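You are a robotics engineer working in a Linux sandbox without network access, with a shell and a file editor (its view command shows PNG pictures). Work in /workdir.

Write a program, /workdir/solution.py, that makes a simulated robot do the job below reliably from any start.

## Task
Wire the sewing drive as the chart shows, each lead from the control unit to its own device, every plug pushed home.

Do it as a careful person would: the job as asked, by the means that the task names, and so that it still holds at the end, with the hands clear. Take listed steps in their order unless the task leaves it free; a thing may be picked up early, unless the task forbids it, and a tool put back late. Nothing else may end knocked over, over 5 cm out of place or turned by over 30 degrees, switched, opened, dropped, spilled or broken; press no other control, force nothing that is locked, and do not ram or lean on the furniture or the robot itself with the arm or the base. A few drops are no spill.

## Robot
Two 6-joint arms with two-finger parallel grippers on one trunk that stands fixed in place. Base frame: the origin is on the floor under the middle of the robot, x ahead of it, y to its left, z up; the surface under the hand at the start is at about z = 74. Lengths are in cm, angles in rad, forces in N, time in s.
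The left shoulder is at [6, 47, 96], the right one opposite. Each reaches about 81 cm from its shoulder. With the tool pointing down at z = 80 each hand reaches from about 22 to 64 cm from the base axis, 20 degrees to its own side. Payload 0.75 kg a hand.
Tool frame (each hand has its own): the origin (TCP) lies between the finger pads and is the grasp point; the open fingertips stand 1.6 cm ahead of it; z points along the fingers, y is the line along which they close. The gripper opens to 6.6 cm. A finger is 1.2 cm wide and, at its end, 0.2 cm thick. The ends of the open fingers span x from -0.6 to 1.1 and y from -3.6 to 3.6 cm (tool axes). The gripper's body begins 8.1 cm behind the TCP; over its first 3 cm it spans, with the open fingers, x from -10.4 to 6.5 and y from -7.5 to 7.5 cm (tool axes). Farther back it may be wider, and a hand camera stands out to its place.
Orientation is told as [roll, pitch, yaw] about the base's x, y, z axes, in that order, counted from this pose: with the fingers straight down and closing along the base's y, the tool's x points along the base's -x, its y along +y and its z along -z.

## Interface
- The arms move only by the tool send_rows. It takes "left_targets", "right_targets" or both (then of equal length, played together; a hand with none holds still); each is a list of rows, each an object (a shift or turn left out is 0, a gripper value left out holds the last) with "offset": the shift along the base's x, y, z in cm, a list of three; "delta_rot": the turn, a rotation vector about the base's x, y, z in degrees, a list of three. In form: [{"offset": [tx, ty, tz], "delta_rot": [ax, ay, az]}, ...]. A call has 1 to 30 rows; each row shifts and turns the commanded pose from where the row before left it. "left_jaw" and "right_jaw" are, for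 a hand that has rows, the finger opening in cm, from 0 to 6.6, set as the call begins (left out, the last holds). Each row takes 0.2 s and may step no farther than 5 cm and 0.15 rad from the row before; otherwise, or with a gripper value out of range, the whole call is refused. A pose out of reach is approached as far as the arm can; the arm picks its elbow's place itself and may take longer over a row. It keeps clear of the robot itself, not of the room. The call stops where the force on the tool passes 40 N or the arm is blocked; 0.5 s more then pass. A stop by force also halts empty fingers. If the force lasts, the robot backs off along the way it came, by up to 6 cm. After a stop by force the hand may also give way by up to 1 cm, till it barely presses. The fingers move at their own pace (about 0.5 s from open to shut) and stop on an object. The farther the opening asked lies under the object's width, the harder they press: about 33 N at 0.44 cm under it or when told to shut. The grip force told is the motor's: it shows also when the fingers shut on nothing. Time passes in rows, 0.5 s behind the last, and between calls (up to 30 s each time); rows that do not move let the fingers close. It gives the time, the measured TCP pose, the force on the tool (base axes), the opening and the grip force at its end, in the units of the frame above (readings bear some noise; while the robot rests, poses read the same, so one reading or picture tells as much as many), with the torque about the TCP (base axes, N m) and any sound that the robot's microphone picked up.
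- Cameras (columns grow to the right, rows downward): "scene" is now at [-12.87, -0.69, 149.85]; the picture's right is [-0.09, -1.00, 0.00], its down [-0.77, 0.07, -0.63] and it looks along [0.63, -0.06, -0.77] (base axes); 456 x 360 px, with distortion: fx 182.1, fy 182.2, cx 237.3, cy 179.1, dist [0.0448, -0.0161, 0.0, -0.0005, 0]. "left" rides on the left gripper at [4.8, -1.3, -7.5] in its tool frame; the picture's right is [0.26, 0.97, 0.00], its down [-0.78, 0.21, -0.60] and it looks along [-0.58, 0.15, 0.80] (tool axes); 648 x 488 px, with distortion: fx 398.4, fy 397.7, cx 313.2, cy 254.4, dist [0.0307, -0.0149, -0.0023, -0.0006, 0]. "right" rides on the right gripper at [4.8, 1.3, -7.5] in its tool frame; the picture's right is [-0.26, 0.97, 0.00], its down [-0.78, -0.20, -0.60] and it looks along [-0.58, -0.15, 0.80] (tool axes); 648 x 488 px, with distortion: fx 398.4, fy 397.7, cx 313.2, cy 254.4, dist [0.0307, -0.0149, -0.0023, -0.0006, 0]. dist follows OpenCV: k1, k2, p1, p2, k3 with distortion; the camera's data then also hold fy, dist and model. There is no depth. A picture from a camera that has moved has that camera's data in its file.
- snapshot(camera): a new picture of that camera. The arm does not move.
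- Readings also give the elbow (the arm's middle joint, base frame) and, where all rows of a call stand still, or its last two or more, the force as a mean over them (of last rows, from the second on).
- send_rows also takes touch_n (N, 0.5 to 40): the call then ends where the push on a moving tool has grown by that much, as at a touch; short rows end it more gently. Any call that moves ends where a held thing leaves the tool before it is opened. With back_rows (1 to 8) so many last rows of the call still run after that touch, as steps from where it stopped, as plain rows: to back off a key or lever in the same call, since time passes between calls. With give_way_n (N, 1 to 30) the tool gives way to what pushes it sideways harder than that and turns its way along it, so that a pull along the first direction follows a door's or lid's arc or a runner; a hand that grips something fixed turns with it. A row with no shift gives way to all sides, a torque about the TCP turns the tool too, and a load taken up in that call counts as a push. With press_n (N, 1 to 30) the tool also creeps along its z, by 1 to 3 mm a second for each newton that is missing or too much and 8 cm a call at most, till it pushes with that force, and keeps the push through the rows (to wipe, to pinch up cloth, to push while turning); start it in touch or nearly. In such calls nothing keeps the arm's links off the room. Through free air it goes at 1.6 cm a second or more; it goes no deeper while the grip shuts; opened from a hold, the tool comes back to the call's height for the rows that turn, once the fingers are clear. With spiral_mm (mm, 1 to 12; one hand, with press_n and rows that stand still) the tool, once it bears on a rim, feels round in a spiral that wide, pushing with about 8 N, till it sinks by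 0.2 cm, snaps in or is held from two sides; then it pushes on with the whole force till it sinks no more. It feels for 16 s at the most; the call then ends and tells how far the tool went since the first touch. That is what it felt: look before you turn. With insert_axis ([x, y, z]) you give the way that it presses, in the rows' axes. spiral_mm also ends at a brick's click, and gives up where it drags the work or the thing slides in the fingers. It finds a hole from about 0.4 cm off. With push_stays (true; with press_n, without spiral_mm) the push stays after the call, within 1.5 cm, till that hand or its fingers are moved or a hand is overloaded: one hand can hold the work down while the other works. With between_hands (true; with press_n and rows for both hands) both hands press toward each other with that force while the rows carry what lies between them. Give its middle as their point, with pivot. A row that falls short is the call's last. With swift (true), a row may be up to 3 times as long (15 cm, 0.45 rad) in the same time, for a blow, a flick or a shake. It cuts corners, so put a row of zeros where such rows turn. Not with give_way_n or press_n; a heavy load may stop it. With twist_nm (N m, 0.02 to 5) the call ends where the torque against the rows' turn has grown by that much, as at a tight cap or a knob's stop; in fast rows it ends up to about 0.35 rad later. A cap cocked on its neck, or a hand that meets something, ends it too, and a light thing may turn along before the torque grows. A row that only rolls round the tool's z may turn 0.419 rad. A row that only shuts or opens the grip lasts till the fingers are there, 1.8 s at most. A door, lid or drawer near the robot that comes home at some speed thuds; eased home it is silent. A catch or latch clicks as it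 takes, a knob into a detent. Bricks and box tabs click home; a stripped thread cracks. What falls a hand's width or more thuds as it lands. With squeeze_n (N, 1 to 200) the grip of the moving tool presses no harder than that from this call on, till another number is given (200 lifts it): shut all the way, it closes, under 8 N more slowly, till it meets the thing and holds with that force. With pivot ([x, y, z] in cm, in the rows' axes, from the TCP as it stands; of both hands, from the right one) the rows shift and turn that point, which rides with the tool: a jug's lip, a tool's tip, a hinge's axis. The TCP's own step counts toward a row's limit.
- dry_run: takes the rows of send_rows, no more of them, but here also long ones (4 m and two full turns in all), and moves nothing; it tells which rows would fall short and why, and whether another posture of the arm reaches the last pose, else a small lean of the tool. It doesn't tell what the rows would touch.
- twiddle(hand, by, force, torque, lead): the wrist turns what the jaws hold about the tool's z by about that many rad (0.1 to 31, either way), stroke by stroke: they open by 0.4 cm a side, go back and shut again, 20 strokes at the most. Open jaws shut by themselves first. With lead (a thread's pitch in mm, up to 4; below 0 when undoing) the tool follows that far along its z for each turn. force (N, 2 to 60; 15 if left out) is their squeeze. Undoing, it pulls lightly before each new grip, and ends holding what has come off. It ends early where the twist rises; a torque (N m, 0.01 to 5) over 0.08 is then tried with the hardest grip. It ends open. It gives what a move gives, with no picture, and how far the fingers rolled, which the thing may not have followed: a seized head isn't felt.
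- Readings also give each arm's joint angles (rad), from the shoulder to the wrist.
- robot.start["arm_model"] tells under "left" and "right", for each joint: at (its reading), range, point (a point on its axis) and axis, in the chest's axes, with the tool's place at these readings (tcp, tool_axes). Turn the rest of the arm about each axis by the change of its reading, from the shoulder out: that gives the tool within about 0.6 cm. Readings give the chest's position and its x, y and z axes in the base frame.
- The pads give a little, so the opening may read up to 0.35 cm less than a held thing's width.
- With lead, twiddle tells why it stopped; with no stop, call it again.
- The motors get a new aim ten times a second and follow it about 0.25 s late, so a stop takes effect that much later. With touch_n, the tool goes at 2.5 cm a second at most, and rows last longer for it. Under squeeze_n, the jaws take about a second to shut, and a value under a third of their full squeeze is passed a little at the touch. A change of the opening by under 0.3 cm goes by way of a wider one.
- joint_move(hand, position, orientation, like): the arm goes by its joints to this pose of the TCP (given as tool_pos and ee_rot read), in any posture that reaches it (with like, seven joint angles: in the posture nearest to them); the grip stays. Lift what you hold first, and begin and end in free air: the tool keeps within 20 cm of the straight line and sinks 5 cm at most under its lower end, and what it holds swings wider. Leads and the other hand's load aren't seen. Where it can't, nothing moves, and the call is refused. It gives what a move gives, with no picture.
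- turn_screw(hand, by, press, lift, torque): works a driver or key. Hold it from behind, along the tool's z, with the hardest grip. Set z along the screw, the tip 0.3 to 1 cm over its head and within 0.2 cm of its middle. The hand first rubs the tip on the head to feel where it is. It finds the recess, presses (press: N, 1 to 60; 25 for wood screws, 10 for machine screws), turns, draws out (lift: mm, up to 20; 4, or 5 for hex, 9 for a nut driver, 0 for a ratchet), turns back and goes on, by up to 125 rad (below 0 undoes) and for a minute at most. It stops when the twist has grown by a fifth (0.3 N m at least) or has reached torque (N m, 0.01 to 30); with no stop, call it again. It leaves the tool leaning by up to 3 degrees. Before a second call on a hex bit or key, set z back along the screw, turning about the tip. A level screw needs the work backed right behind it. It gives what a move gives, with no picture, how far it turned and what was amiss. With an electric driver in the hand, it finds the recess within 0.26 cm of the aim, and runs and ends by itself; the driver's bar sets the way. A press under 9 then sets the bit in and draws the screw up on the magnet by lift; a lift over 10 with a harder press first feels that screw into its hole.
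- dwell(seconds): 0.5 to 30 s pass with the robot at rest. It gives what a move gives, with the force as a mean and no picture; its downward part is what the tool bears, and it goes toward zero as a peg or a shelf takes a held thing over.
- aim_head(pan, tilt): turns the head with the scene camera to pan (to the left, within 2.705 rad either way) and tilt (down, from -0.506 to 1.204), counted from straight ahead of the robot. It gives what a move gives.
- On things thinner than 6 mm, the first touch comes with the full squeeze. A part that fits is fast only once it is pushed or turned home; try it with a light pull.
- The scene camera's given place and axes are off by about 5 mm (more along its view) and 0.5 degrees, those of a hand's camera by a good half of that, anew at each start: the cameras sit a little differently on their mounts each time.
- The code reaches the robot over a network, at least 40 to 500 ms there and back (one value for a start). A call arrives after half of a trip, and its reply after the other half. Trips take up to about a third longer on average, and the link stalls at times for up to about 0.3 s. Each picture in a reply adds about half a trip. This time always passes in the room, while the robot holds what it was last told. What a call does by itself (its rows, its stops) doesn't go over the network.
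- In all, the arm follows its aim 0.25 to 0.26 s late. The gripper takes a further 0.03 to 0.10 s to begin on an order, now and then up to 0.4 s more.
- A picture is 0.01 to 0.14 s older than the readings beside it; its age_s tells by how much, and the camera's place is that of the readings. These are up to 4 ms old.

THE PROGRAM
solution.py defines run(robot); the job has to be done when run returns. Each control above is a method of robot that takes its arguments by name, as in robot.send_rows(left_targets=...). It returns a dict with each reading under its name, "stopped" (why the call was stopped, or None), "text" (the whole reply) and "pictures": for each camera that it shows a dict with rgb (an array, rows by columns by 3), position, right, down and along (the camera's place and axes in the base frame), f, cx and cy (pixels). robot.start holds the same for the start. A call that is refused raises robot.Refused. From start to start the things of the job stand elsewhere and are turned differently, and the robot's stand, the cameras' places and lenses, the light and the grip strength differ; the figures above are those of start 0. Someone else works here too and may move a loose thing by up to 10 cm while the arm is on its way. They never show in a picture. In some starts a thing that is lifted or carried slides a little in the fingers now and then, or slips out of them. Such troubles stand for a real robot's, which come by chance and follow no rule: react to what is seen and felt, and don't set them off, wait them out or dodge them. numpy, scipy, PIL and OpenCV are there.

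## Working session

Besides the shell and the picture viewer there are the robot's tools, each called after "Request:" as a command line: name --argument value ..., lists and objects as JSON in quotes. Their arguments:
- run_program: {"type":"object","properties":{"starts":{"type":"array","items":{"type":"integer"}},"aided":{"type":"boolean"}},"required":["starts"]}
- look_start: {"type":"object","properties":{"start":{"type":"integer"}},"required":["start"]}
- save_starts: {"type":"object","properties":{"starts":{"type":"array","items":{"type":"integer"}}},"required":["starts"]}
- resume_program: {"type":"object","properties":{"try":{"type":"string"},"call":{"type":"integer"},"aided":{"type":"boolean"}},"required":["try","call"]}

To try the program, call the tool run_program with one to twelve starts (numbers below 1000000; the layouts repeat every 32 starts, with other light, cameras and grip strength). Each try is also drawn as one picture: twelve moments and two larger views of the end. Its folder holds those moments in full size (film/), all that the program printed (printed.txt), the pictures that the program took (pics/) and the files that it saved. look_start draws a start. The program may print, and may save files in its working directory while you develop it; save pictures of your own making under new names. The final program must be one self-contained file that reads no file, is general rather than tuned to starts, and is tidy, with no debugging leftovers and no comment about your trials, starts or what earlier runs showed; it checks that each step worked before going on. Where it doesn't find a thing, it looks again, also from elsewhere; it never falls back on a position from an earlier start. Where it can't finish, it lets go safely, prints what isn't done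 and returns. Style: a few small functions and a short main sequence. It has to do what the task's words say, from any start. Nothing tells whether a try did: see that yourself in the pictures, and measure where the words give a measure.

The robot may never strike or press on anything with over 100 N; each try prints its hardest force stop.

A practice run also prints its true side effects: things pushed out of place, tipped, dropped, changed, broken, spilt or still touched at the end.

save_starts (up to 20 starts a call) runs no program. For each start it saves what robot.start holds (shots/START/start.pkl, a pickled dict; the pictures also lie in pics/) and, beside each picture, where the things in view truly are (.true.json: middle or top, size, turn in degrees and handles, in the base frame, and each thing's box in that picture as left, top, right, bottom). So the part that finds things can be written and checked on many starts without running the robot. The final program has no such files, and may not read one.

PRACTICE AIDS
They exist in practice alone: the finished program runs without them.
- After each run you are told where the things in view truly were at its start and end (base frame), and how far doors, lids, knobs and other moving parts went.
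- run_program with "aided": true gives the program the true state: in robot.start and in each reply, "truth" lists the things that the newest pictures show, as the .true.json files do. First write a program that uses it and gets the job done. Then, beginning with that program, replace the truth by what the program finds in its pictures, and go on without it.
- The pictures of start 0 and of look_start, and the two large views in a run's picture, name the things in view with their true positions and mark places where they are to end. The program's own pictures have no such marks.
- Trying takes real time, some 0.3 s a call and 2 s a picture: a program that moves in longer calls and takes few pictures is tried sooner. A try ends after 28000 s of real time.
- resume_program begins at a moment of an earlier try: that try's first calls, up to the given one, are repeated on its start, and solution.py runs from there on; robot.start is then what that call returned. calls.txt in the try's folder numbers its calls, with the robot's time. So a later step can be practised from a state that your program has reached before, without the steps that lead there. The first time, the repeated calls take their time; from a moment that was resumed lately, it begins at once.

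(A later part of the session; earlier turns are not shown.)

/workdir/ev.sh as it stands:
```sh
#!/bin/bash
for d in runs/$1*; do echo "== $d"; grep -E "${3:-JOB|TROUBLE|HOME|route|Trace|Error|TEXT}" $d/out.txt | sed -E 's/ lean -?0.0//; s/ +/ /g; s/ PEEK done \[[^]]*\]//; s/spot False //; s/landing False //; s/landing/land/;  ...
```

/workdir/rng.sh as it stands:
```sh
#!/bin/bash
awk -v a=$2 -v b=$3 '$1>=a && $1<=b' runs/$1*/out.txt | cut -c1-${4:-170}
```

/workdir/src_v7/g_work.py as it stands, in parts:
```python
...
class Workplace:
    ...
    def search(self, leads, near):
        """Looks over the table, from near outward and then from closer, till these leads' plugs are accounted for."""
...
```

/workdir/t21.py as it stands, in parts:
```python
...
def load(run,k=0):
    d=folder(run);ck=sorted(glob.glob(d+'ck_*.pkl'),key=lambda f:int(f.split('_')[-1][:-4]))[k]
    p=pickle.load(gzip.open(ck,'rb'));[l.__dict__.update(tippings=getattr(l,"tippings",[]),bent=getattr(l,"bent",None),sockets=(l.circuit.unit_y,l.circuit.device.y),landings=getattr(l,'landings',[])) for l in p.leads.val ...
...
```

```bash
cd /workdir && cat src/d_arm.py
```

```text
# ---------------------------------------------------------------- arms

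ALONG_FOREARM = np.array([[0, 0, -1], [0, 1, 0], [1, 0, 0]], float)   # wrist axes in the tool frame
# Expected errors: the six joints' zeros, the arm's base on the bench, the camera on the hand.
ERROR_SIZES = np.array([0.03, 0.01, 0.01, 0.06, 0.04, 0.06] + [3, 8, 0.4, 0.008, 0.008, 0.03]
                       + [0.25, 0.25, 0.45, 0.005, 0.005, 0.005])
JOINT_RANGES = np.array([[-3.0, 0.1, 0.55, -2.9, 0.2, -3.04], [3.0, 2.0, 2.7, 2.9, 2.18, 3.04]])
# How far each joint's command has to swing before a joint that turns back moves again.
DEAD_BANDS = np.array([0.005, 0.029, 0.013, 0.005, 0.009, 0.005])
JOINT_STIFFNESS = np.array([7000, 17500, 17500, 3500, 5500, 2000])   # N cm / rad
BENCH_GUESS = np.array([50.0, -2.0, 74.0])   # in the robot's frame; only aims the first look
PLATFORM_X, PLATFORM_Z = 17.5, 87.0   # the hand has to stay ahead of or above the robot's own platform
OPEN = 6.6
SHORTFALLS = ("out of reach", "commanded pose is now the measured")


def camera_of(picture):
    axes = np.array([picture["right"], picture["down"], picture["along"]], float).T
    return pose(picture["position"], Rotation.from_matrix(axes).as_matrix())


class Arm:
    """One arm, calibrated against the bench from its own pictures as it works.

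    Its joints are: waist, rise of the upper arm, bend of the elbow and the wrist's roll, bend and twist.
    """

    def __init__(self, robot, name):
        self.robot, self.name, self.side = robot, name, 1 if name == "left" else -1
        model = robot.start["arm_model"][name]
        shoulder, elbow, wrist = np.array(model["point"])[[1, 3, 5]]
        self.shoulder = shoulder + robot.start["chest position"]
        self.upper, self.fore, self.hand = np.linalg.norm([elbow - shoulder, wrist - elbow, model["tcp"] - wrist], axis=1)
        self.popped = False   # whether a plug was heard to come out of its socket
        self.read(robot.start)
        self.command = self.forward(self.q)
        self.plain_mount = inverse(self.command) @ camera_of(robot.start["pictures"][name])
        self.bench_guess = BENCH_GUESS.copy()
        self.errors, self.spread = np.zeros(18), np.diag(ERROR_SIZES ** 2)
        self.sightings = []
        self.wanted, self.way, self.lead = self.q, np.zeros(6), np.zeros(6)
        self.wood = None

    def forward(self, q, with_axes=False):
        """The tool's pose in the robot's frame as the robot itself reckons it."""
        waist = turn(q[0] * Z)
        elbow = self.shoulder + self.upper * (waist @ turn(-q[1] * Y))[:, 0]
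        forearm = waist @ turn((q[2] - q[1]) * Y)
        wrist = elbow + self.fore * forearm[:, 0]
        rolled = forearm @ turn(q[3] * X)
        hand = rolled @ turn(q[4] * Y) @ turn(q[5] * X)
        T = pose(wrist + self.hand * hand[:, 0], hand @ ALONG_FOREARM.T)
        if not with_axes:
            return T
        return (T, np.array([self.shoulder, self.shoulder, elbow, wrist, wrist, wrist]),
                np.array([Z, -waist[:, 1], waist[:, 1], forearm[:, 0], rolled[:, 1], hand[:, 0]]))

    def backward(self, T):
        """The joints for a pose in the robot's frame, or for a stack of poses."""
        x, y, z = np.moveaxis(T[..., :3, 3] - self.hand * T[..., :3, 2] - self.shoulder, -1, 0)
        cosine = (x * x + y * y + z * z - self.upper ** 2 - self.fore ** 2) / (2 * self.upper * self.fore)
        waist, bend = np.arctan2(y, x), np.arccos(np.clip(cosine, -1, 1))
        rise = np.arctan2(z, np.hypot(x, y)) + np.arctan2(self.fore * np.sin(bend), self.upper + self.fore * np.cos(bend))
        along = np.stack([np.cos(waist), np.sin(waist), np.tan(rise - bend)], -1) * np.cos(rise - bend)[..., None]
        across = np.stack([-np.sin(waist), np.cos(waist), 0 * waist], -1)
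        W = np.stack([along, across, np.cross(along, across)], -2) @ T[..., :3, :3] @ ALONG_FOREARM
        return np.stack([waist, rise, bend, np.arctan2(W[..., 1, 0], -W[..., 2, 0]),
                         np.arccos(np.clip(W[..., 0, 0], -1, 1)), np.arctan2(W[..., 0, 1], W[..., 0, 2])], -1)

    def base(self):
        """The robot's frame in the bench frame, as this arm's pictures have it."""
        return nudged(pose(self.shoulder - self.bench_guess), self.errors[6:12]) @ pose(-self.shoulder)

    def mount(self):
        return self.plain_mount @ nudged(np.eye(4), self.errors[12:])

    def tool(self, q=None):
        return self.base() @ self.forward((self.q if q is None else q) + self.errors[:6])

    def joints_for(self, T):
        q = self.backward(inverse(self.base()) @ T) - self.errors[:6]
        q[..., 5] = wrap(q[..., 5])
        return q

    def room(self, T):
        """How far, in rad, the joints stay from their limits at this pose; nearness to the platform counts alike."""
        q = self.joints_for(T)
        free = np.minimum(q - JOINT_RANGES[0], JOINT_RANGES[1] - q)
        free[..., 3] = free[..., 3] * np.sin(q[..., 4]) - 0.1   # a nearly straight wrist rolls far for a small turn
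        x, _, z = np.moveaxis((inverse(self.base()) @ T)[..., :3, :] @ HAND_CORNERS.T, -2, 0)
        return np.minimum(free.min(-1), 0.15 * np.maximum(x - PLATFORM_X, z - PLATFORM_Z).min(-1))

    def camera_model(self, q):
        """The camera's pose at these joints, and how each of the errors moves it."""
        base = self.base()
        T, points, axes = self.forward(q + self.errors[:6], True)
        camera = base @ T @ self.mount()
        points, axes = apply(base, points), axes @ base[:3, :3].T
        J = np.zeros((6, 18))
        J[:, :6] = np.c_[np.cross(axes, camera[:3, 3] - points), axes].T
        J[:, 6:12] = np.eye(6)
        J[:3, 9:12] = np.cross(np.eye(3), camera[:3, 3] - points[0]).T
        J[:3, 12:15] = J[3:, 15:] = camera[:3, :3]
        return camera, J

    def calibrate(self):
        """Fits the errors to all sightings of the bench; those near the present posture count most."""
        for round_ in range(4):
            A, b = np.diag(ERROR_SIZES ** -2.0), -self.errors / ERROR_SIZES ** 2
            for q, seen, information in self.sightings:
                camera, J = self.camera_model(q)
                far = min(np.linalg.norm((q - self.q) * [2, 2, 1, 0.5, 0.5, 0.5]), 1.5)
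                noise = np.diag([0.015 + 0.04 * far] * 3 + [0.001 + 0.001 * far] * 3) ** 2
                W, miss = np.linalg.solve(np.eye(6) + information @ noise, information), gap(seen, camera)
                if round_ > 1:
                    W = W / (1 + miss @ W @ miss / 12)
                A, b = A + J.T @ W @ J, b + J.T @ W @ miss
            self.errors = self.errors + np.linalg.solve(A, b)
        self.spread = np.linalg.inv(A)

    def read(self, reply):
        axes = Rotation.from_euler("xyz", reply[self.name + "_ee_rot"]).as_matrix() @ DOWN
        self.q = self.backward(pose(reply[self.name + "_tool_pos"], axes))
        self.opening = reply[self.name + "_width"]
        self.force = np.array(reply[self.name + "_wrist_force"], float)
        self.reply, self.popped = reply, self.popped or "pop" in reply.get("text", "")

    def holds(self):
        return self.opening > 0.2 and self.reply[self.name + "_grip_force"] > 5

    def look(self):
        """Takes a picture; what it shows of the bench improves the calibration."""
        picture = self.robot.snapshot(camera=self.name)["pictures"][self.name]
        self.q = self.backward(camera_of(picture) @ inverse(self.plain_mount))
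        camera, J = self.camera_model(self.q)
        view = View(picture, camera, self.mount(), self.opening, 4 if len(self.sightings) > 4 else 10)
        sighting = locate_camera(DRIVE_EDGES, view, J @ self.spread @ J.T)
        if sighting:
            self.sightings.append((self.q, *sighting))
            self.calibrate()
            view.camera = self.camera_model(self.q)[0]
        note(setattr(view, 'located', sighting is not None)) if False else setattr(view, 'located', sighting is not None)
        wood = wood_colour(view)
        self.wood = self.wood if wood is None else wood
        view.shares = None if self.wood is None else colour_shares(view.rgb, self.wood)
        return view

    def send(self, commands, opening=None):
        """Plays these commanded poses as rows; returns why the robot stopped short, if it did."""
        rows, jaw = [], {} if opening is None else {self.name + "_jaw": float(opening)}
        elbow_step = 0.03 if self.holds() else 0.06
        for T in commands:
            step, bend = gap(T, self.command), abs(self.backward(T)[2] - self.backward(self.command)[2])
            parts = int(max(np.linalg.norm(step[:3]) / 4.9, np.linalg.norm(step[3:]) / 0.145, bend / elbow_step)) + 1
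            rows += [{"offset": (step[:3] / parts).tolist(), "delta_rot": np.degrees(step[3:] / parts).tolist()}] * parts
            self.command = T
        for first in range(0, len(rows), 30):
            try:
                self.read(self.robot.send_rows(**{self.name + "_targets": rows[first:first + 30]}, **jaw))
                stopped = self.reply["stopped"] or next((words for words in SHORTFALLS if words in self.reply["text"]), None)
            except self.robot.Refused as refusal:
                stopped = str(refusal)
            if stopped:
                self.command = self.forward(self.q)
                return stopped
        return None

    def grip(self, opening):
        self.send([self.command] * 3, opening)

    def take_up_friction(self, change):
        """Lets the command lead the joints that this change moves by their friction; tells which those are."""
        moving = np.abs(change) > 0.002
        way = np.where(moving, np.sign(change), self.way)
        self.lead, self.way = self.lead + (way - self.way) * DEAD_BANDS / 2, way
        return moving

    def follow(self, path, learning=1.0, opening=None):
        """Moves the tool through these poses, and learns from what it lags at the end."""
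        commands, q = [], self.q if learning == 1 else self.wanted
        for T in path:
            self.wanted = self.joints_for(T)
            q = np.where(self.take_up_friction(self.wanted - q), self.wanted, q)
            commands.append(self.forward(self.wanted + self.lead))
        stopped = self.send(commands, opening)
        if stopped or apart(self.tool(), path[-1]) > 3.5:
            self.way, self.lead = np.zeros(6), np.zeros(6)
            if np.linalg.norm(self.force) < 25:
                self.command = self.forward(self.q)
            raise Trouble(f"the {self.name} arm fell short: {stopped or 'something holds it back'}")
        self.lead = self.lead + learning * np.clip(wrap(self.wanted - self.q), -0.03, 0.03)

    def go(self, goal, stride=1.5):
        self.follow(line(self.tool(), goal, stride))

    def ease(self, goal, count=26):
        """Moves along a line, starting and stopping softly, so that a hanging lead does not swing."""
        start = self.tool()
        self.follow([nudged(start, gap(goal, start) * (1 - np.cos(a)) / 2) for a in np.linspace(0, np.pi, count + 1)[1:]])

    def glide(self, start, goal, stride):
        """Moves along a line in short steps, making up for the error after each."""
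        for T in line(start, goal, stride):
            self.follow([T], learning=0.45)

    def swing(self, start, goal, stride):
        """Poses from start to goal with the joints turning evenly and the height changing evenly."""
        first, last = self.joints_for(start), self.joints_for(goal)
        count = int(max(np.linalg.norm(goal[:3, 3] - start[:3, 3]), 25 * np.abs(last - first).max()) / stride) + 1
        shares = np.arange(1, count + 1) / count
        poses = [self.tool(first + s * (last - first)) for s in shares]
        return [shifted(T, (s * goal[2, 3] + (1 - s) * start[2, 3] - T[2, 3]) * Z) for s, T in zip(shares, poses)]

    def push(self, goal, force):
        """Aims at goal and bears on along the bench's x with about this force; the joints are not alike in stiffness."""
        q = self.joints_for(goal)
        self.take_up_friction(self.joints_for(shifted(goal, 0.3 * np.sign(force) * X)) - q)
        T, points, axes = self.forward(q, True)
        torques = np.cross(axes, apply(T, (0, 0, 1.3)) - points) @ self.base()[0, :3] * force
        return self.send([self.forward(q + self.lead + torques / JOINT_STIFFNESS)])

    def relax(self):
        self.lead, self.way = self.lead - self.way * DEAD_BANDS / 2, np.zeros(6)
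        self.send([self.forward(self.q + self.lead)])
```

```bash
cd /workdir && ./rng.sh 027_start34 226 277 190 | grep -v "CHECK" | head -60
```

```text
226 HOME blue 0.00 PEEK done [  9. -15.  -8.] r(-11.5 8.4 1.7 y-118 t53) b(-16.7 15.1 0.7 y-105 t88) b(-1.4 0.0 3.3 y-1 t88)
228    look left True (-18.9 9.3 19.2 yaw 178) jump [-0.03 -0.01  0.02 -0.09  0.17 -0.  ] rt 532
228    plugs [('y', '(-9.9 -37.6 0.8 yaw -100)', 0.82), ('y', '(-6.1 -37.9 0.8 yaw -100)', 0.8), ('r', '(-11.2 8.4 0.7 yaw -120)', 0.86), ('r', '(-8.5 38.6 0.7 yaw 80)', 0.9), ('b', '(-16.8 
228 JOB right blue cost 8.8 grasp 7.6 -0.95 pitch 40  lean 0.0  crossed from (-16.8 15.0 0.7 yaw 80)  spot False landing False to -20.00
232    look right False (-18.2 12.7 2.8 yaw -100) jump [ 0.01  0.01 -0.02  0.02  0.01  0.03] rt 542
232 propped 0.68 [0.68 0.62 0.31 0.48 0.1  0.18 0.43 0.11 0.22 0.3  0.25 0.3 ]
232 hover fit 0.68 [ 0.02 -0.03  0.03 -0.01  0.21 -4.37] roll 0 vs truth [0.28 0.01 0.03] pitch 0.1 yaw -0.6
232       ends 0.99 1.00 1.00
236 down [-0.02  0.09  0.06  0.01  0.11 -0.11]
237 width 1.89
241    look right True (-8.8 -19.2 7.9 yaw 179) jump [-0.04 -0.01 -0.04 -0.05  0.04  0.15] rt 575
241 hold fit True 0.77 [0.53 0.03 0.11 0.25 1.43 0.98] vs truth [ 0.24 -0.02  0.04] pitch -1.4 yaw -0.4 1.89
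244    look right True (-7.2 -19.8 4.3 yaw 179) jump [-0.01  0.04 -0.    0.16  0.12 -0.01] rt 581
244 hold fit True 0.85 [ 0.01 -0.   -0.03  0.11  0.74 -0.01] vs truth [0.22 0.04 0.03] pitch -1.1 yaw 0.3 1.89
251 at rim [ 0.05  0.08  0.05 -0.06  0.02  0.15] room 0.35 [-6.4 -7.   4.3]
252   push 2.00 [-1.12  0.3  -0.04  0.64  0.02 -0.44] [-9.6 -4.5  5.6] None False
253   push 2.00 [-1.11  0.33 -0.07  0.59 -0.09 -0.36] [-11.8  -7.1   4.7] None False
254   push 4.28 [-1.11  0.3  -0.09  0.1  -0.01  0.07] [-14.   -6.9   3.8] None False
255   push 6.73 [-1.09  0.32 -0.09  0.14 -0.06  0.05] [-11.2   0.    1.2] None False
256   push 8.74 [-1.08  0.32 -0.1   0.01 -0.05  0.22] [-14.5  -3.3   1.5] None False
257   push 11.01 [-1.07  0.36 -0.08  0.22 -0.17  0.14] [-15.9  -0.7   2.3] None False
258   push 13.08 [-1.05  0.4  -0.    0.22 -0.51  0.03] [-20.   -4.5   3.7] None False
259   push 15.25 [-1.04  0.41 -0.01  0.04 -0.5   0.28] [-22.9  -2.4   3. ] None False
260   push 17.53 [-1.02  0.43 -0.01 -0.19 -0.43  0.65] [-27.2  -5.1   4.1] None False
261   push 19.35 [-0.92  0.36  0.05 -0.23 -0.71  0.45] [-29.   -8.4   4. ] None False
262   push 19.42 [-0.83  0.41  0.14 -0.2  -0.84  0.37] [-31.   -9.6   4. ] None False
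263   push 19.59 [-0.78  0.42  0.17 -0.33 -0.84  0.54] [-31.2  -9.8   3.9] None False
264   push 20.83 [-0.31  0.35  0.49 -0.84 -1.36  0.73] [-28.3  -8.1   1.9] None False
265   push 17.83 [ 0.07  0.42  0.82 -0.57 -1.79  0.48] [-29.2 -10.6   7.5] None False
269    look right True (-5.9 -19.3 9.0 yaw 179) jump [-0.03  0.02 -0.03  0.    0.06 -0.05] rt 613
269 home fit blue -20.00 0.06 [-0.36  0.   -0.    0.17  0.08 -0.08] vs truth [ 0.08 -0.57  2.03] pitch 0.8 yaw -57.1
269 askew fit blue -20.00 0.12 [-0.27 -0.51  0.    1.91  0.73 11.93] vs truth [-0.41 -0.7   2.1 ] pitch 2.9 yaw -54.8
271    look right True (-5.1 -17.9 13.8 yaw -179) jump [-0.    0.02 -0.02  0.06  0.11  0.09] rt 620
271 home fit blue -20.00 0.00 [-0.  0.  0.  0.  0. -0.] vs truth [ 0.11 -0.93  2.03] pitch 0.7 yaw -57.1
271 askew fit blue -20.00 0.08 [  0.06   0.5    0.02   0.99  -0.29 -14.04] vs truth [ 0.61 -0.95  1.97] pitch -1.4 yaw -56.6
273    look right True (-3.1 -16.7 13.9 yaw 151) jump [0.04 0.02 0.01 0.12 0.04 0.02] rt 623
273 home fit blue -20.00 0.04 [-1.13 -0.   -0.    0.   -0.01  0.  ] vs truth [0.01 0.19 2.04] pitch 0.7 yaw -57.1
273 askew fit blue -20.00 0.02 [ -0.31  -0.11  -0.42  -0.67 -12.54   4.77] vs truth [-0.08 -0.63  1.62] pitch -11.0 yaw -55.1
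275    look right True (-5.1 -19.7 14.0 yaw -162) jump [-0.04 -0.06  0.03 -0.07  0.23  0.25] rt 627
275 home fit blue -20.00 0.05 [-0.66  0.02 -0.   -0.31  0.05 -0.9 ] vs truth [ 0.08 -0.27  2.03] pitch 0.6 yaw -57.1
275 askew fit blue -20.00 0.13 [-0.03  0.28  0.45 -0.62 14.65 -7.66] vs truth [ 0.45 -0.88  2.43] pitch 13.9 yaw -55.4
277    look right True (-6.6 -21.5 18.0 yaw -179) jump [0.   0.02 0.02 0.08 0.04 0.01] rt 630
277    plugs [('y', '(-9.9 -37.6 0.8 yaw -100)', 0.83), ('y', '(-6.1 -37.9 0.8 yaw -100)', 0.8), ('r', '(-8.5 38.6 0.7 yaw 80)', 0.9), ('r', '(-11.2 8.4 0.7 yaw -120)', 0.86), ('b', '(-2.5 -
277 JOB right blue cost 6.2 grasp 2.9 0.90 pitch 20  lean -0.2 tip -0.8  from (-2.5 -19.8 1.0 yaw 29) roll -90 spot (-2.5 -19.8 0.6 yaw 29) landing False to None
277       route 24 0.02
```

```bash
cd /workdir && cat > t46.py <<'E'
import glob,re,sys,numpy as np
TIP=dict(y=3,g=3,r=.9,b=1.3,w=.95)
seqs=[]
for d in sorted(glob.glob('runs/02[67]_start*') if len(sys.argv)<2 else glob.glob('runs/%s*'%sys.argv[1])):
    cur=None
    for l in open(d+'/out.txt'):
        w=l.split()
        if ' JOB ' in l: job=(w[2],w[3][0],w[-1],w[8],w[10])
        if ' at rim ' in l:
            v=np.array(re.search(r'\[([^\]]*)\]',l).group(1).split(),float)
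            cur=dict(d=d[5:],n=w[0],job=job,rim=v,p=[],home=False);seqs.append(cur)
        if cur and w[1:2]==['push']:
            v=np.array(re.search(r'\[([^\]]*)\]',l).group(1).split(),float)
            cur['p'].append((float(w[2]),v,w[-1]=='True','stopped' in l))
        if cur and (w[1:2]==['pull'] or ' JOB ' in l): cur=None
        if cur and ' HOME ' in l: cur['home']=True;cur=None
print(len(seqs),sum(s['home'] for s in seqs))
for s in seqs:
    if not s['p']: continue
    tip=TIP[s['job'][1]]
    dep=np.array([p[1][0]+tip for p in s['p']]);f=np.array([p[0] for p in s['p']])
    hard=dep[f>10.5].min() if (f>10.5).any() else 9
    if not s['home'] or hard<0.5:
        print(s['d'],s['n'],*s['job'],'HOME' if s['home'] else 'miss','rim',s['rim'][:3],'first',s['p'][0][1][1:3],'d1 %.2f'%dep[0],'hard at %.2f'%hard,'end f%.0f d%.2f'%(f[-1],dep[-1]),s['p'][-1][1][1:3],'snap'*s['p'][-1][2],'stop'*any(p[3] for p in s['p']))
a=np.array([np.r_[s['rim'][1:3],s['p'][0][1][1:3]] for s in seqs if s['p']])
print('rim sd',a[:,:2].std(0),'first mean',a[:,2:].mean(0),'sd',a[:,2:].std(0))
for arm in ('left','right'):
  for y in sorted(set(s['job'][2] for s in seqs if s['job'][0]==arm),key=lambda x:float(x) if x!='None' else 0):
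    b=np.array([s['p'][0][1][1:3]-s['rim'][1:3] for s in seqs if s['p'] and s['job'][0]==arm and s['job'][2]==y])
    print(arm,y,len(b),b.mean(0).round(2),b.std(0).round(2))
E
python t46.py
```

```text
191 171
026_start13 199 left r 4.20 -0.10 28 HOME rim [-0.05 -0.03 -0.01] first [ 0.13 -0.02] d1 0.04 hard at 0.39 end f14 d0.72 [ 0.01 -0.06] snap 
026_start14 247 left g -4.20 -0.10 35 miss rim [-0.06 -0.11 -0.01] first [0.05 0.05] d1 0.23 hard at 1.63 end f7 d3.06 [-0.07 -0.05] snap stop
026_start8 570 left b 0.00 -0.10 35 miss rim [ 0.03 -0.03 -0.04] first [-0.18 -0.06] d1 0.01 hard at 9.00 end f9 d0.03 [-0.21 -0.09]  
026_start8 590 left b 0.00 -0.10 35 miss rim [ 0.12 -0.13  0.08] first [-0.21 -0.02] d1 0.00 hard at 9.00 end f9 d0.03 [-0.22 -0.03]  
027_start34 251 right b -20.00 -0.95 40 miss rim [0.05 0.08 0.05] first [ 0.3  -0.04] d1 0.18 hard at 0.23 end f18 d1.37 [0.42 0.82]  
027_start37 461 left r 4.20 -0.10 35 HOME rim [ 0.07 -0.   -0.11] first [-0.02 -0.05] d1 0.12 hard at 0.49 end f11 d0.78 [ 0.05 -0.05] snap 
027_start40 296 left y 8.40 -0.55 20 miss rim [-0.1  -0.06 -0.08] first [0.09 0.06] d1 0.08 hard at 1.21 end f8 d1.27 [-0.09 -0.28]  stop
027_start43 238 right w -8.40 -0.10 35 miss rim [-0.07 -0.13 -0.07] first [-0.02  0.01] d1 0.24 hard at 0.49 end f18 d0.66 [ 0.23 -0.1 ]  stop
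027_start43 335 right w -39.50 -0.55 28 miss rim [-0.   -0.24 -0.06] first [-0.08  0.06] d1 0.37 hard at 0.77 end f10 d0.91 [-0.21 -0.67]  stop
027_start43 366 right w -39.50 -0.55 28 miss rim [-0.19  0.03 -0.07] first [-0.01 -0.04] d1 -0.11 hard at 9.00 end f10 d0.06 [ 0.03 -0.14]  
027_start46 447 left r 4.20 -0.55 40 miss rim [-0.08  0.04 -0.09] first [-0.17 -0.01] d1 -0.12 hard at 9.00 end f9 d-0.12 [-0.42 -0.05]  
027_start46 467 left r 4.20 -0.55 40 miss rim [-0.06 -0.09 -0.04] first [-0.12 -0.05] d1 -0.19 hard at 9.00 end f10 d-0.12 [-0.2   0.04]  
027_start46 487 left r 4.20 -0.55 40 miss rim [-0.06 -0.02  0.01] first [-0.26 -0.06] d1 -0.19 hard at 9.00 end f9 d-0.17 [-0.39  0.01]  
027_start46 506 left r 4.20 -0.55 40 miss rim [-0.07 -0.09 -0.04] first [-0.3 -0.1] d1 -0.20 hard at -0.16 end f11 d-0.16 [-0.36 -0.04]  
027_start46 526 left r 4.20 -0.55 40 miss rim [-0.12 -0.1  -0.07] first [-0.21 -0.08] d1 -0.20 hard at 9.00 end f10 d-0.16 [-0.38 -0.04]  
027_start46 546 left r 4.20 -0.55 40 miss rim [-0.09 -0.11 -0.04] first [-0.22 -0.04] d1 -0.21 hard at 9.00 end f9 d-0.21 [-0.32 -0.05]  
027_start46 1197 left r 4.20 -0.10 40 miss rim [-0.14 -0.1  -0.01] first [-0.15 -0.01] d1 -0.20 hard at 9.00 end f10 d0.23 [-0.13  0.02]  
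027_start46 1224 left r 4.20 -0.10 40 miss rim [-0.13 -0.05  0.  ] first [-0.11 -0.01] d1 -0.17 hard at 9.00 end f10 d0.21 [-0.13 -0.  ]  
027_start46 1251 left r 4.20 -0.10 40 miss rim [-0.1   0.02 -0.  ] first [-0.1  -0.08] d1 -0.11 hard at 9.00 end f10 d0.21 [-0.13 -0.07]  
027_start46 1275 left r 4.20 -0.10 40 miss rim [-0.1  -0.12  0.07] first [-0.18  0.07] d1 -0.20 hard at 9.00 end f9 d0.20 [-0.15  0.08]  
027_start46 1299 left r 4.20 -0.10 40 miss rim [-0.01 -0.21 -0.01] first [-0.25 -0.  ] d1 -0.11 hard at 9.00 end f10 d0.15 [-0.27  0.03]  
027_start46 1322 left r 4.20 -0.10 40 miss rim [-0.12 -0.09 -0.07] first [-0.24 -0.1 ] d1 -0.24 hard at 9.00 end f9 d-0.23 [-0.36 -0.1 ]  
rim sd [0.06111089 0.05100299] first mean [-0.02225131  0.03445026] sd [0.07498453 0.05186154]
left -4.20 2 [0.15 0.06] [0.01 0.  ]
left 0.00 9 [0.02 0.  ] [0.09 0.07]
left 4.20 25 [-0.05  0.  ] [0.1  0.05]
left 8.40 12 [0.06 0.11] [0.05 0.04]
left 22.50 19 [-0.02  0.  ] [0.07 0.05]
left 37.00 16 [0.   0.07] [0.07 0.08]
right -39.50 19 [0.01 0.06] [0.06 0.04]
right -30.50 16 [-0.02  0.05] [0.06 0.05]
right -20.00 18 [-0.    0.07] [0.08 0.06]
right -8.40 18 [0.01 0.07] [0.06 0.04]
right -4.20 15 [-0.11  0.06] [0.08 0.06]
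right 0.00 11 [-0.04  0.07] [0.07 0.06]
right 4.20 6 [0.03 0.03] [0.03 0.03]
right 8.40 5 [-0.09  0.13] [0.04 0.05]
```

```bash
cd /workdir && ./ev.sh 027_start46 190 | cut -c1-190; ./rng.sh 027_start46 436 470 150 | grep -v "CHECK" | head -40
```

```text
== runs/027_start46
37 JOB left blue cost 10.9 grasp 0.1 -0.10 pitch 20 from (-11.5 18.3 y -80) spot (-15.0 13.0 y 59) land (-12.0 46.0 y 56) to None
62 JOB left blue cost 12.4 grasp 0.5 -0.10 pitch 20 tip -0.8 from (-18.1 7.1 1.0 yaw -10) roll -90 spot (-18.0 -1.0 y -59) land (-12.0 30.0 y 79) to None
101 JOB left blue cost 16.3 grasp 0.1 -0.10 pitch 20 back from (-19.5 23.7 y -10) spot (-15.0 13.0 y 59) land (-12.0 40.0 y 55) to None
127 JOB right blue cost 15.9 grasp 0.1 -0.10 pitch 20 tip 0.8 from (-14.8 11.7 1.0 yaw 70) roll -90 spot (-15.0 13.0 y 59) land (-17.0 -12.0 y -94) to None
162 JOB right white cost 1.3 grasp 0.1 -0.10 pitch 20 from (-11.4 4.7 y 100) land (-12.0 -6.0 y 95) to -39.50
201 HOME white -39.50 w(-14.7 -10.5 0.7 y-87 t90) w(-2.5 -40.2 3.3 y0 t87)
201 route 19 0.00
204 JOB right white cost 0.3 grasp 0.3 -0.10 pitch 10 from (-14.4 -10.2 y 90) to -8.40
237 HOME white -8.40 w(-1.8 -9.0 3.3 y-180 t88) w(-2.5 -40.1 3.3 y0 t88)
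245 JOB right red cost 12.6 grasp 0.1 -0.10 pitch 20 back from (-19.3 -19.9 y 90) spot (-15.0 15.0 y -120) land (-12.0 -6.0 y -81) to None
271 JOB left red cost 4.2 grasp 0.3 -0.10 pitch 35 from (-11.8 -3.7 y -80) land (-10.0 36.0 y 91) to 4.20
313 HOME red 4.20 r(-1.7 3.6 3.2 y179 t89) r(-11.0 32.3 1.0 y-84 t90)
315 JOB left red cost 8.3 grasp 0.5 -0.10 pitch 10 back tip -0.8 from (-11.5 32.7 1.0 yaw 119) roll -90 spot (-13.5 29.0 y 90) to None
329 JOB left red cost 12.3 grasp 2.3 -0.10 pitch 10 tip 0.8 from (-14.1 29.0 1.0 yaw 109) roll -90 spot (-15.0 28.9 y 90) to None
341 TEXT stopped in row 3 (left hand): the held thing left the tool
341 TROUBLE short: stopped in row 3 (left hand): the held thing left the tool
347 JOB left red cost 14.9 grasp 3.0 -0.10 pitch -14 back tip 0.8 from (-16.6 29.0 1.0 yaw 119) roll -90 spot (-13.5 28.9 y 59) to None
361 JOB left red cost 2.4 grasp 2.4 -0.55 pitch 20 from (-14.2 29.0 y 80) to 22.50
363 TROUBLE replan rolled
365 JOB right red cost 0.1 grasp 0.1 -0.10 pitch 20 from (-1.5 4.2 3.2 yaw 0) spot (-12.0 0.2 y -90) to None
383 TEXT heard: pop
396 JOB left red cost 18.4 grasp 5.1 -0.95 pitch 20 tip -0.8 crossed from (-14.8 28.5 1.0 yaw 90) roll -90 spot (-15.0 28.9 y -120) land (-10.0 48.0 y 75) to None
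419 JOB left red cost 5.8 grasp 2.9 -0.55 pitch 40 from (-14.5 27.9 y -120) land (-12.0 24.0 y 69) to 4.20
555 TROUBLE the red plug does not go into the motor socket of the control unit
565 JOB left red cost 21.9 grasp 2.4 -0.55 pitch 20 tip 0.8 crossed from (-13.8 16.5 1.0 yaw -149) roll -90 spot (-12.0 16.9 y -150) land (-19.0 44.0 y 75) to None
593 JOB left green cost 9.3 grasp 0.1 -0.10 pitch 20 from (-18.3 32.1 y 70) spot (-12.0 8.9 y 29) land (-14.5 38.0 y 94) to None
621 JOB right green cost 0.9 grasp 0.1 -0.10 pitch 20 from (-11.8 7.4 y 40) land (-17.0 -24.0 y -83) to -4.20
676 HOME green -4.20 g(-20.8 -24.2 0.7 y107 t90) g(-0.8 -4.8 3.2 y-52 t89)
678 JOB right green cost 3.8 grasp 3.6 -0.55 pitch 0 from (-20.5 -23.1 y -69) to -30.50
720 HOME green -30.50 g(-1.3 -31.1 3.2 y-180 t91) g(-0.8 -4.8 3.2 y-33 t90)
724 JOB right yellow cost 10.7 grasp 0.1 -0.10 pitch 28 from (-11.1 -41.1 y -90) land (-17.0 -4.0 y -94) to 8.40
774 HOME yellow 8.40 y(-0.5 7.8 3.2 y0 t89) y(-17.9 -6.1 0.7 y71 t90)
776 JOB left yellow cost 1.5 grasp 1.1 -0.10 pitch 40 from (-17.4 -4.8 y -109) to 37.00
826 HOME yellow 37.00 y(-0.5 7.8 3.2 y0 t90) y(-0.1 36.4 3.2 y-180 t90)
840 JOB left red cost 21.6 grasp 0.5 -0.10 pitch 20 tip -0.8 from (-11.4 17.7 1.0 yaw -100) roll -90 spot (-15.0 20.8 y -120) land (-10.0 48.0 y 79) to None
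863 JOB left red cost 17.8 grasp 14.1 -0.10 pitch 20 from (-10.8 49.7 y 100) land (-17.0 4.0 y -84) to 22.50
904 HOME red 22.50 r(-1.3 21.9 3.1 y-180 t92) r(-15.9 11.1 1.0 y-29 t90)
907 JOB right red cost 16.4 grasp 7.2 -0.10 pitch 28 back from (-15.7 11.4 y -50) spot (-15.0 -1.1 y -59) to None
910 TROUBLE replan rolled
919 JOB left red cost 11.2 grasp 0.8 -0.10 pitch 20 tip -0.8 from (-15.9 11.3 1.0 yaw -50) roll -87 spot (-15.0 -1.1 y -59) to None
935 JOB right red cost 15.0 grasp 2.1 -0.10 pitch 20 back tip 0.8 from (-15.6 -1.6 1.0 yaw -60) roll -90 spot (-13.5 2.9 y -30) to None
950 TEXT right hand out of reach, approached as far as the arm can: row 5 (row 5: joint 6 at its end (1 is at the shoulder); short by 0.9 cm and 0.017 rad)
950 TROUBLE outside short: out of reach
958 JOB left red cost 8.5 grasp 8.5 -0.95 pitch 20 crossed from (-1.5 22.5 3.2 yaw 0) spot (-9.0 32.5 y 59) to None
973 TEXT heard: pop
981 JOB left red cost 18.5 grasp 14.4 -0.10 pitch 40 from (-8.8 32.6 y 59) land (-19.0 30.0 y 82) to 4.20
1021 HOME red 4.20 r(-1.7 3.6 3.2 y-179 t89) r(-19.4 27.2 1.2 y22 t81)
1025 JOB left red cost 8.5 grasp 0.6 -0.10 pitch 0 back tip -0.8 from (-19.8 27.6 1.0 yaw 109) roll -90 spot (-9.0 18.9 y 59) to None
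1040 JOB left red cost 12.0 grasp 2.1 -0.10 pitch 20 back tip 0.8 from (-7.3 20.3 1.0 yaw 90) roll -90 spot (-15.0 22.9 y 59) to None
1053 JOB right red cost 0.1 grasp 0.1 -0.10 pitch 20 from (-1.5 4.2 3.2 yaw 0) spot (-16.5 2.2 y -90) to None
1070 TEXT heard: pop
1081 JOB left red cost 17.6 grasp 0.1 -0.10 pitch 20 tip 0.8 from (-16.0 22.5 1.0 yaw 70) roll -90 spot (-15.0 22.9 y -150) land (-19.0 42.0 y 73) to None
1108 JOB left red cost 8.7 grasp 2.4 -0.55 pitch 20 crossed from (-15.4 23.7 y -160) land (-17.0 4.0 y -84) to 22.50
1154 HOME red 22.50 r(-16.7 10.8 1.0 y8 t90) r(-1.4 21.9 3.1 y-180 t92)
1158 JOB left red cost 9.2 grasp 0.1 -0.10 pitch 20 tip -0.8 from (-16.6 11.0 1.0 yaw -40) roll -90 spot (-15.0 -1.1 y -59) to None
1175 JOB left red cost 3.3 grasp 0.4 -0.10 pitch 40 from (-13.3 1.2 y -109) to 4.20
1331 TROUBLE the red plug does not go into the motor socket of the control unit
1340 JOB right red cost 1.5 grasp 0.1 -0.10 pitch 20 from (-16.2 0.5 y -90) to 4.20
1373 HOME red 4.20 r(-1.7 3.6 3.2 y-179 t91) r(-1.4 21.8 3.2 y-179 t91)
1385 JOB right blue cost 19.6 grasp 18.2 -0.10 pitch 10 from (-11.5 -11.1 y -100) land (-17.0 4.0 y 108) to -20.00
1392 TROUBLE the fingers did not close squarely on the blue plug alone
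1398 JOB right blue cost 22.6 grasp 22.4 -0.55 pitch 0 from (-11.2 -10.9 y -100) land (-17.0 4.0 y 108) to -20.00
1400 TROUBLE replan rolled
1404 JOB right blue cost 26.5 grasp 7.5 0.90 pitch 20 back lean -0.3 from (-11.3 -10.9 1.1 yaw -102) roll -30 spot (-15.0 -7.2 y 150) land (-12.0 -40.0 y -56) to None
1412 TEXT heard: pop
1413 TEXT heard: thud
1447 JOB right white cost 12.6 grasp 3.6 -0.10 pitch -29 from (-24.0 -9.6 y 50) spot (-10.5 -17.1 y 90) to None
1460 JOB right white cost 0.3 grasp 0.3 -0.10 pitch 10 from (-9.9 -15.7 y 160) to -8.40
1492 HOME white -8.40 w(-2.0 -9.0 3.3 y-1 t87) w(-2.5 -40.0 3.2 y-2 t90)
1504 JOB right blue cost 1.3 grasp 1.1 -0.55 pitch 0 from (-9.7 -37.8 y -40) land (-14.5 0.0 y 105) to -20.00
1513 TROUBLE short: something holds it back
1525 JOB right blue cost 1.2 grasp 0.9 -0.55 pitch 0 from (-10.5 -23.8 y 109) land (-14.5 0.0 y 105) to -20.00
1570 HOME blue -20.00 b(-14.7 -6.0 1.0 y-58 t90) b(-1.9 -20.6 3.1 y-1 t92)
1572 JOB right blue cost 1.2 grasp 1.2 -0.10 pitch 20 from (-14.5 -5.7 y 130) to 0.00
1574 TROUBLE replan rolled
1577 JOB right blue cost 0.6 grasp 0.6 -0.10 pitch 20 lean -0.1 from (-14.4 -5.9 1.0 yaw 122) roll -18 to 0.00
1613 HOME blue 0.00 b(-1.5 -0.7 3.2 y-178 t91) b(-1.9 -20.6 3.2 y0 t91)
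437    look left True (-8.6 4.2 7.3 yaw 178) jump [ 0.06  0.02 -0.01 -0.02  0.01 -0.03] rt 1200
437 hold fit True 0.74 [ 0.17 -0.02  0.25  0.15 15.45  0.01] vs truth [0.06 0.52 0.01] pitch 37.3 yaw 2.1 1.90
440    look left True (-6.3 4.4 3.8 yaw -179) jump [ 0.1   0.05  0.06 -0.08  0.07  0.01] rt 1208
440 hold fit True 0.89 [-0.1  -0.02 -0.03  1.1   0.2   0.11] vs truth [-0.05  0.51  0.15] pitch 8.1 yaw 2.0 1.90
447 at rim [-0.08  0.04 -0.09  0.16  0.09 -0.28] room 0.23 [-6.4 11.2  5.3]
448   push 2.00 [-1.02 -0.17 -0.01  0.01  0.07 -0.39] [-12.   16.1   5.4] None False
449   push 2.00 [-1.03 -0.36 -0.07 -0.17  0.05 -0.21] [-11.3  16.7   5. ] None False
450   push 4.50 [-1.04 -0.41 -0.07 -0.23 -0.31 -0.55] [-3.1 -7.8 -0.4] None False
451   push 7.00 [-1.04 -0.41 -0.07  0.07 -0.33 -0.69] [-5.6 -5.3 -0.8] None False
452   push 9.46 [-1.02 -0.42 -0.05  0.06 -0.39 -0.57] [ -5.5 -10.6  -2.3] None False
454    look left True (-4.3 3.9 3.7 yaw -178) jump [ 0.05  0.07  0.03  0.09  0.17 -0.03] rt 1226
454 hold fit True 0.91 [-0.02 -0.01  0.01 -0.02  0.06  0.07] vs truth [-0.06  0.51  0.13] pitch 6.8 yaw 2.7 1.90
455   pull 2.00 [-2.15 -0.41 -0.3  -0.16  0.19 -0.24] [  8.1 -16.8 -10.1] None False
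460    look left True (-6.0 4.4 3.8 yaw -178) jump [ 0.09 -0.    0.07 -0.08  0.03  0.05] rt 1236
460 hold fit True 0.91 [-0.01 -0.    0.   -0.06  0.06  0.06] vs truth [-0.09  0.52  0.13] pitch 6.7 yaw 2.4 1.90
467 at rim [-0.06 -0.09 -0.04  0.16  0.06 -0.21] room 0.22 [-5.8 14.3  6.1]
468   push 2.00 [-1.09 -0.12 -0.05  0.09  0.06 -0.13] [-8.2 11.3  4.7] None False
469   push 4.21 [-1.07 -0.15 -0.05  0.06  0.12 -0.18] [-6.3  1.5  1.3] None False
470   push 6.23 [-1.05 -0.17 -0.03 -0.19  0.01  0.12] [-9.1  3.8  2.1] None False
```

```bash
cd /workdir && cat > t47.py <<'E'
"""flat leads: what each put-down and landing led to"""
import glob,re,sys,numpy as np
from collections import defaultdict
P=r'\(([-\d.]+) ([-\d.]+) ([-\d.]+) yaw (-?\d+)\)'
out=defaultdict(list)
for d in sorted(sum((glob.glob('runs/%s*_start*'%a) for a in sys.argv[1:]),[])):
    jobs=[];home=defaultdict(int)
    for l in open(d+'/out.txt'):
        if ' JOB ' in l:
            w=l.split();g=lambda k:(lambda m:m and np.array(m.groups(),float))(re.search(k+' '+P,l))
            t=re.search(r' tip (-?[\d.]+)',l)
            jobs.append(dict(n=w[0],arm=w[2],c=w[3][0],at=g('from'),spot=g('spot'),land=g('landing'),back=' back ' in l,tip=t and float(t.group(1)),along=w[8],roll=None,ok=True,begun=home[w[3][0]],to=w[-1]))
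            if jobs[-1]['at'][2]>2.5: home[w[3][0]]=0
        elif ' HOME ' in l: home[l.split()[2][0]]+=1
        elif 'TROUBLE' in l and jobs and 'outside' not in l: jobs[-1]['ok']=False
        if 'hover fit' in l and jobs:
            m=re.search(r'roll (-?\d+)',l);jobs[-1]['roll']=m and abs(int(m.group(1)))
        m=re.search('PEEK (up|on)',l)
        if m:
            ps=re.findall(jobs[-1]['c']+r'\(([-\d.]+) ([-\d.]+) ([-\d.]+) y(-?\d+) t(\d+)\)',l)
            ps.sort(key=lambda p:-float(p[2]))
            if len(ps)==2: jobs[-1][m.group(1)]=(int(ps[0][4]),int(ps[1][4]),float(ps[1][2]),int(ps[0][3]))
    for i,a in enumerate(jobs):
        if a['c'] not in 'rb' or not a['ok']: continue
        later=[b for b in jobs[i+1:] if b['c']==a['c']][:1]
        for key in ('spot','land'):
            if a[key] is None: continue
            other=a['land' if key=='spot' else 'spot']
            for b in later:
                dist=np.linalg.norm(b['at'][:2]-a[key][:2])
                if b['at'][2]>2.5 or b['roll'] is None or (other is not None and np.linalg.norm(b['at'][:2]-other[:2])<dist) or (key=='spot' and dist>14): continue
                kind=key+(' hoist' if a['land'] is not None else ' begun' if a['begun'] else ' drag')+(' tip' if a['tip'] else '')+(' inplace' if key=='spot' and a['land'] is None and np.linalg.norm(a['spot'][:2]-a['at'][:2])<.3 else '')
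                out[kind].append((b['roll']>30,'%s:%s %s%s up%s on%s'%(d[5:].replace('_start','/'),a['n'],a['c'],'B'*a['back'],a.get('up',''),a.get('on',''))+' d%.0f'%dist+(' turn %d'%(((a['spot'][3]-a['land'][3])+360)%360-180) if a['spot'] is not None and a['land'] is not None else '')))
for k,v in sorted(out.items()):
    print(k,len(v),'rolled',sum(r for r,_ in v))
import pickle;pickle.dump(dict(out),open('t47.pkl','wb'))
E
python t47.py 026 027; python - <<'E'
import pickle
o=pickle.load(open('/workdir/t47.pkl','rb'))
for k in ('land hoist','spot hoist','spot hoist tip'):
    print(k)
    for r,s in sorted(o[k]):
        if r or k!='land hoist': print('  ',int(r),s)
import re,numpy as np
h=np.array([(r,*map(float,re.search(r'up\((\d+), (\d+)',s).groups())) for r,s in o['land hoist'] if 'up(' in s])
for lo,hi in((0,5),(5,10),(10,20),(20,90)): m=(h[:,2]>=lo)&(h[:,2]<hi);print('hang',lo,hi,m.sum(),h[m,0].sum())
E
```

```text
land hoist 48 rolled 13
land hoist tip 4 rolled 0
spot begun 9 rolled 0
spot begun tip 15 rolled 12
spot begun tip inplace 5 rolled 5
spot drag tip inplace 16 rolled 16
spot hoist 24 rolled 5
spot hoist tip 9 rolled 4
land hoist
   1 026/14:591 r up(153, 42, 15.8, 61) on(91, 99, 0.9, 65) d16
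   1 026/15:1022 r up(139, 47, 9.0, -90) on(95, 99, 0.9, -90) d17
   1 026/15:1351 r up(122, 28, 9.2, -92) on(91, 89, 1.1, -89) d1
   1 026/15:912 r up(160, 36, 10.7, -78) on(104, 90, 1.0, -78) d5
   1 027/34:336 r up(92, 44, 9.7, 96) on(76, 90, 1.0, 96) d7
   1 027/34:800 b up(113, 14, 8.0, -89) on(83, 88, 1.0, -90) d7
   1 027/35:493 r up(145, 22, 7.5, 105) on(76, 90, 0.7, 103) d4
   1 027/37:641 b up(172, 14, 12.3, -75) on(116, 81, 0.9, -70) d6
   1 027/37:83 b up(132, 3, 5.5, -104) on(77, 90, 0.9, -104) d4
   1 027/46:1108 r up(130, 18, 13.2, 93) on(101, 90, 0.7, 93) d7
   1 027/46:271 r up(149, 16, 7.1, 92) on(90, 90, 0.7, 90) d4
   1 027/46:863 r up on(91, 58, 1.4, 94) d8
   1 027/46:981 r up(92, 7, 8.0, 84) on(62, 90, 0.7, 84) d3
spot hoist
   0 026/0:118 b up(160, 22, 5.8, -96) on(115, 90, 1.2, -98) d0 turn 36
   0 026/0:490 r up(85, 2, 5.5, 96) on(82, 0, 2.4, 92) d1 turn -148
   0 026/10:116 b up(133, 3, 5.7, -83) on(147, 70, 1.4, -83) d11 turn 84
   0 026/10:141 b up(144, 3, 5.3, -90) on(133, 90, 0.7, -93) d7 turn 63
   0 026/10:518 r up(105, 4, 4.7, 86) on(156, 64, 1.3, 83) d0 turn -55
   0 026/13:114 r up(158, 11, 5.6, 105) on(99, 90, 0.7, 105) d1 turn -164
   0 026/13:347 b up(143, 6, 4.9, -96) on(115, 12, 5.7, -98) d10 turn 99
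   0 026/14:113 b up(135, 6, 6.4, -96) on(105, 82, 0.9, -98) d11 turn 39
   0 026/6:128 b up(121, 3, 5.7, -71) on(134, 75, 1.4, -72) d1 turn 72
   0 026/6:384 r up(95, 8, 5.6, 98) on(106, 90, 0.7, 92) d0 turn -63
   0 026/8:253 r up(136, 17, 7.2, 82) on(135, 74, 1.4, 83) d1 turn -115
   0 027/35:39 b up(141, 2, 5.5, -84) on(95, 90, 0.7, -86) d9 turn 144
   0 027/37:406 r up(144, 4, 5.9, 90) on(128, 90, 0.7, 93) d1 turn -95
   0 027/39:376 r up(122, 2, 6.3, 86) on(120, 89, 0.7, 86) d7 turn -25
   0 027/39:399 r up(121, 13, 6.8, 88) on(75, 88, 0.8, 89) d3 turn -58
   0 027/40:128 r up(141, 6, 5.6, 88) on(96, 77, 1.5, 89) d0 turn -60
   0 027/43:451 r up(135, 6, 6.1, 91) on(89, 85, 0.8, 93) d1 turn -63
   0 027/43:678 b up(122, 3, 5.4, -88) on(92, 90, 0.7, -93) d2 turn 152
   0 027/47:204 bB up(51, 6, 4.5, -103) on(84, 90, 0.7, -102) d0 turn 71
   1 026/14:527 rB up(73, 1, 5.8, -90) on(90, 90, 0.7, -87) d0 turn 177
   1 026/15:481 r up(94, 8, 7.1, 106) on(93, 90, 0.7, 109) d1 turn -169
   1 026/2:519 b up(135, 7, 5.5, -92) on(90, 90, 1.0, -95) d3 turn 152
   1 027/46:101 bB up(30, 8, 5.4, 53) on(88, 95, 0.8, 55) d1 turn -176
   1 027/46:37 b up(168, 5, 6.8, 52) on(93, 90, 0.7, 58) d7 turn -177
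spot hoist tip
   0 026/15:882 r up(89, 32, 7.9, -127) on(124, 60, 1.8, 104) d3 turn 110
   0 026/2:545 bB up(30, 9, 5.6, 94) on(90, 87, 0.8, -19) d1 turn -3
   0 027/34:769 b up(125, 18, 5.0, -83) on(96, 90, 0.7, -86) d2 turn 52
   0 027/46:1081 r up(120, 33, 8.2, 72) on(90, 56, 1.4, -85) d1 turn -43
   0 027/46:396 r up(119, 6, 7.5, 74) on(89, 77, 1.0, -52) d1 turn -15
   1 027/34:469 r up(78, 23, 9.2, 91) on(64, 90, 0.7, 90) d1 turn -34
   1 027/34:497 rB up(60, 21, 9.5, -107) on d2 turn -17
   1 027/46:565 r up(133, 1, 6.7, -106) on(89, 80, 1.2, 104) d1 turn -45
   1 027/47:180 r up(114, 8, 6.0, 90) on(100, 90, 0.7, 85) d7 turn -142
hang 0 5 6 1.0
hang 5 10 12 1.0
hang 10 20 17 4.0
hang 20 90 12 6.0
```

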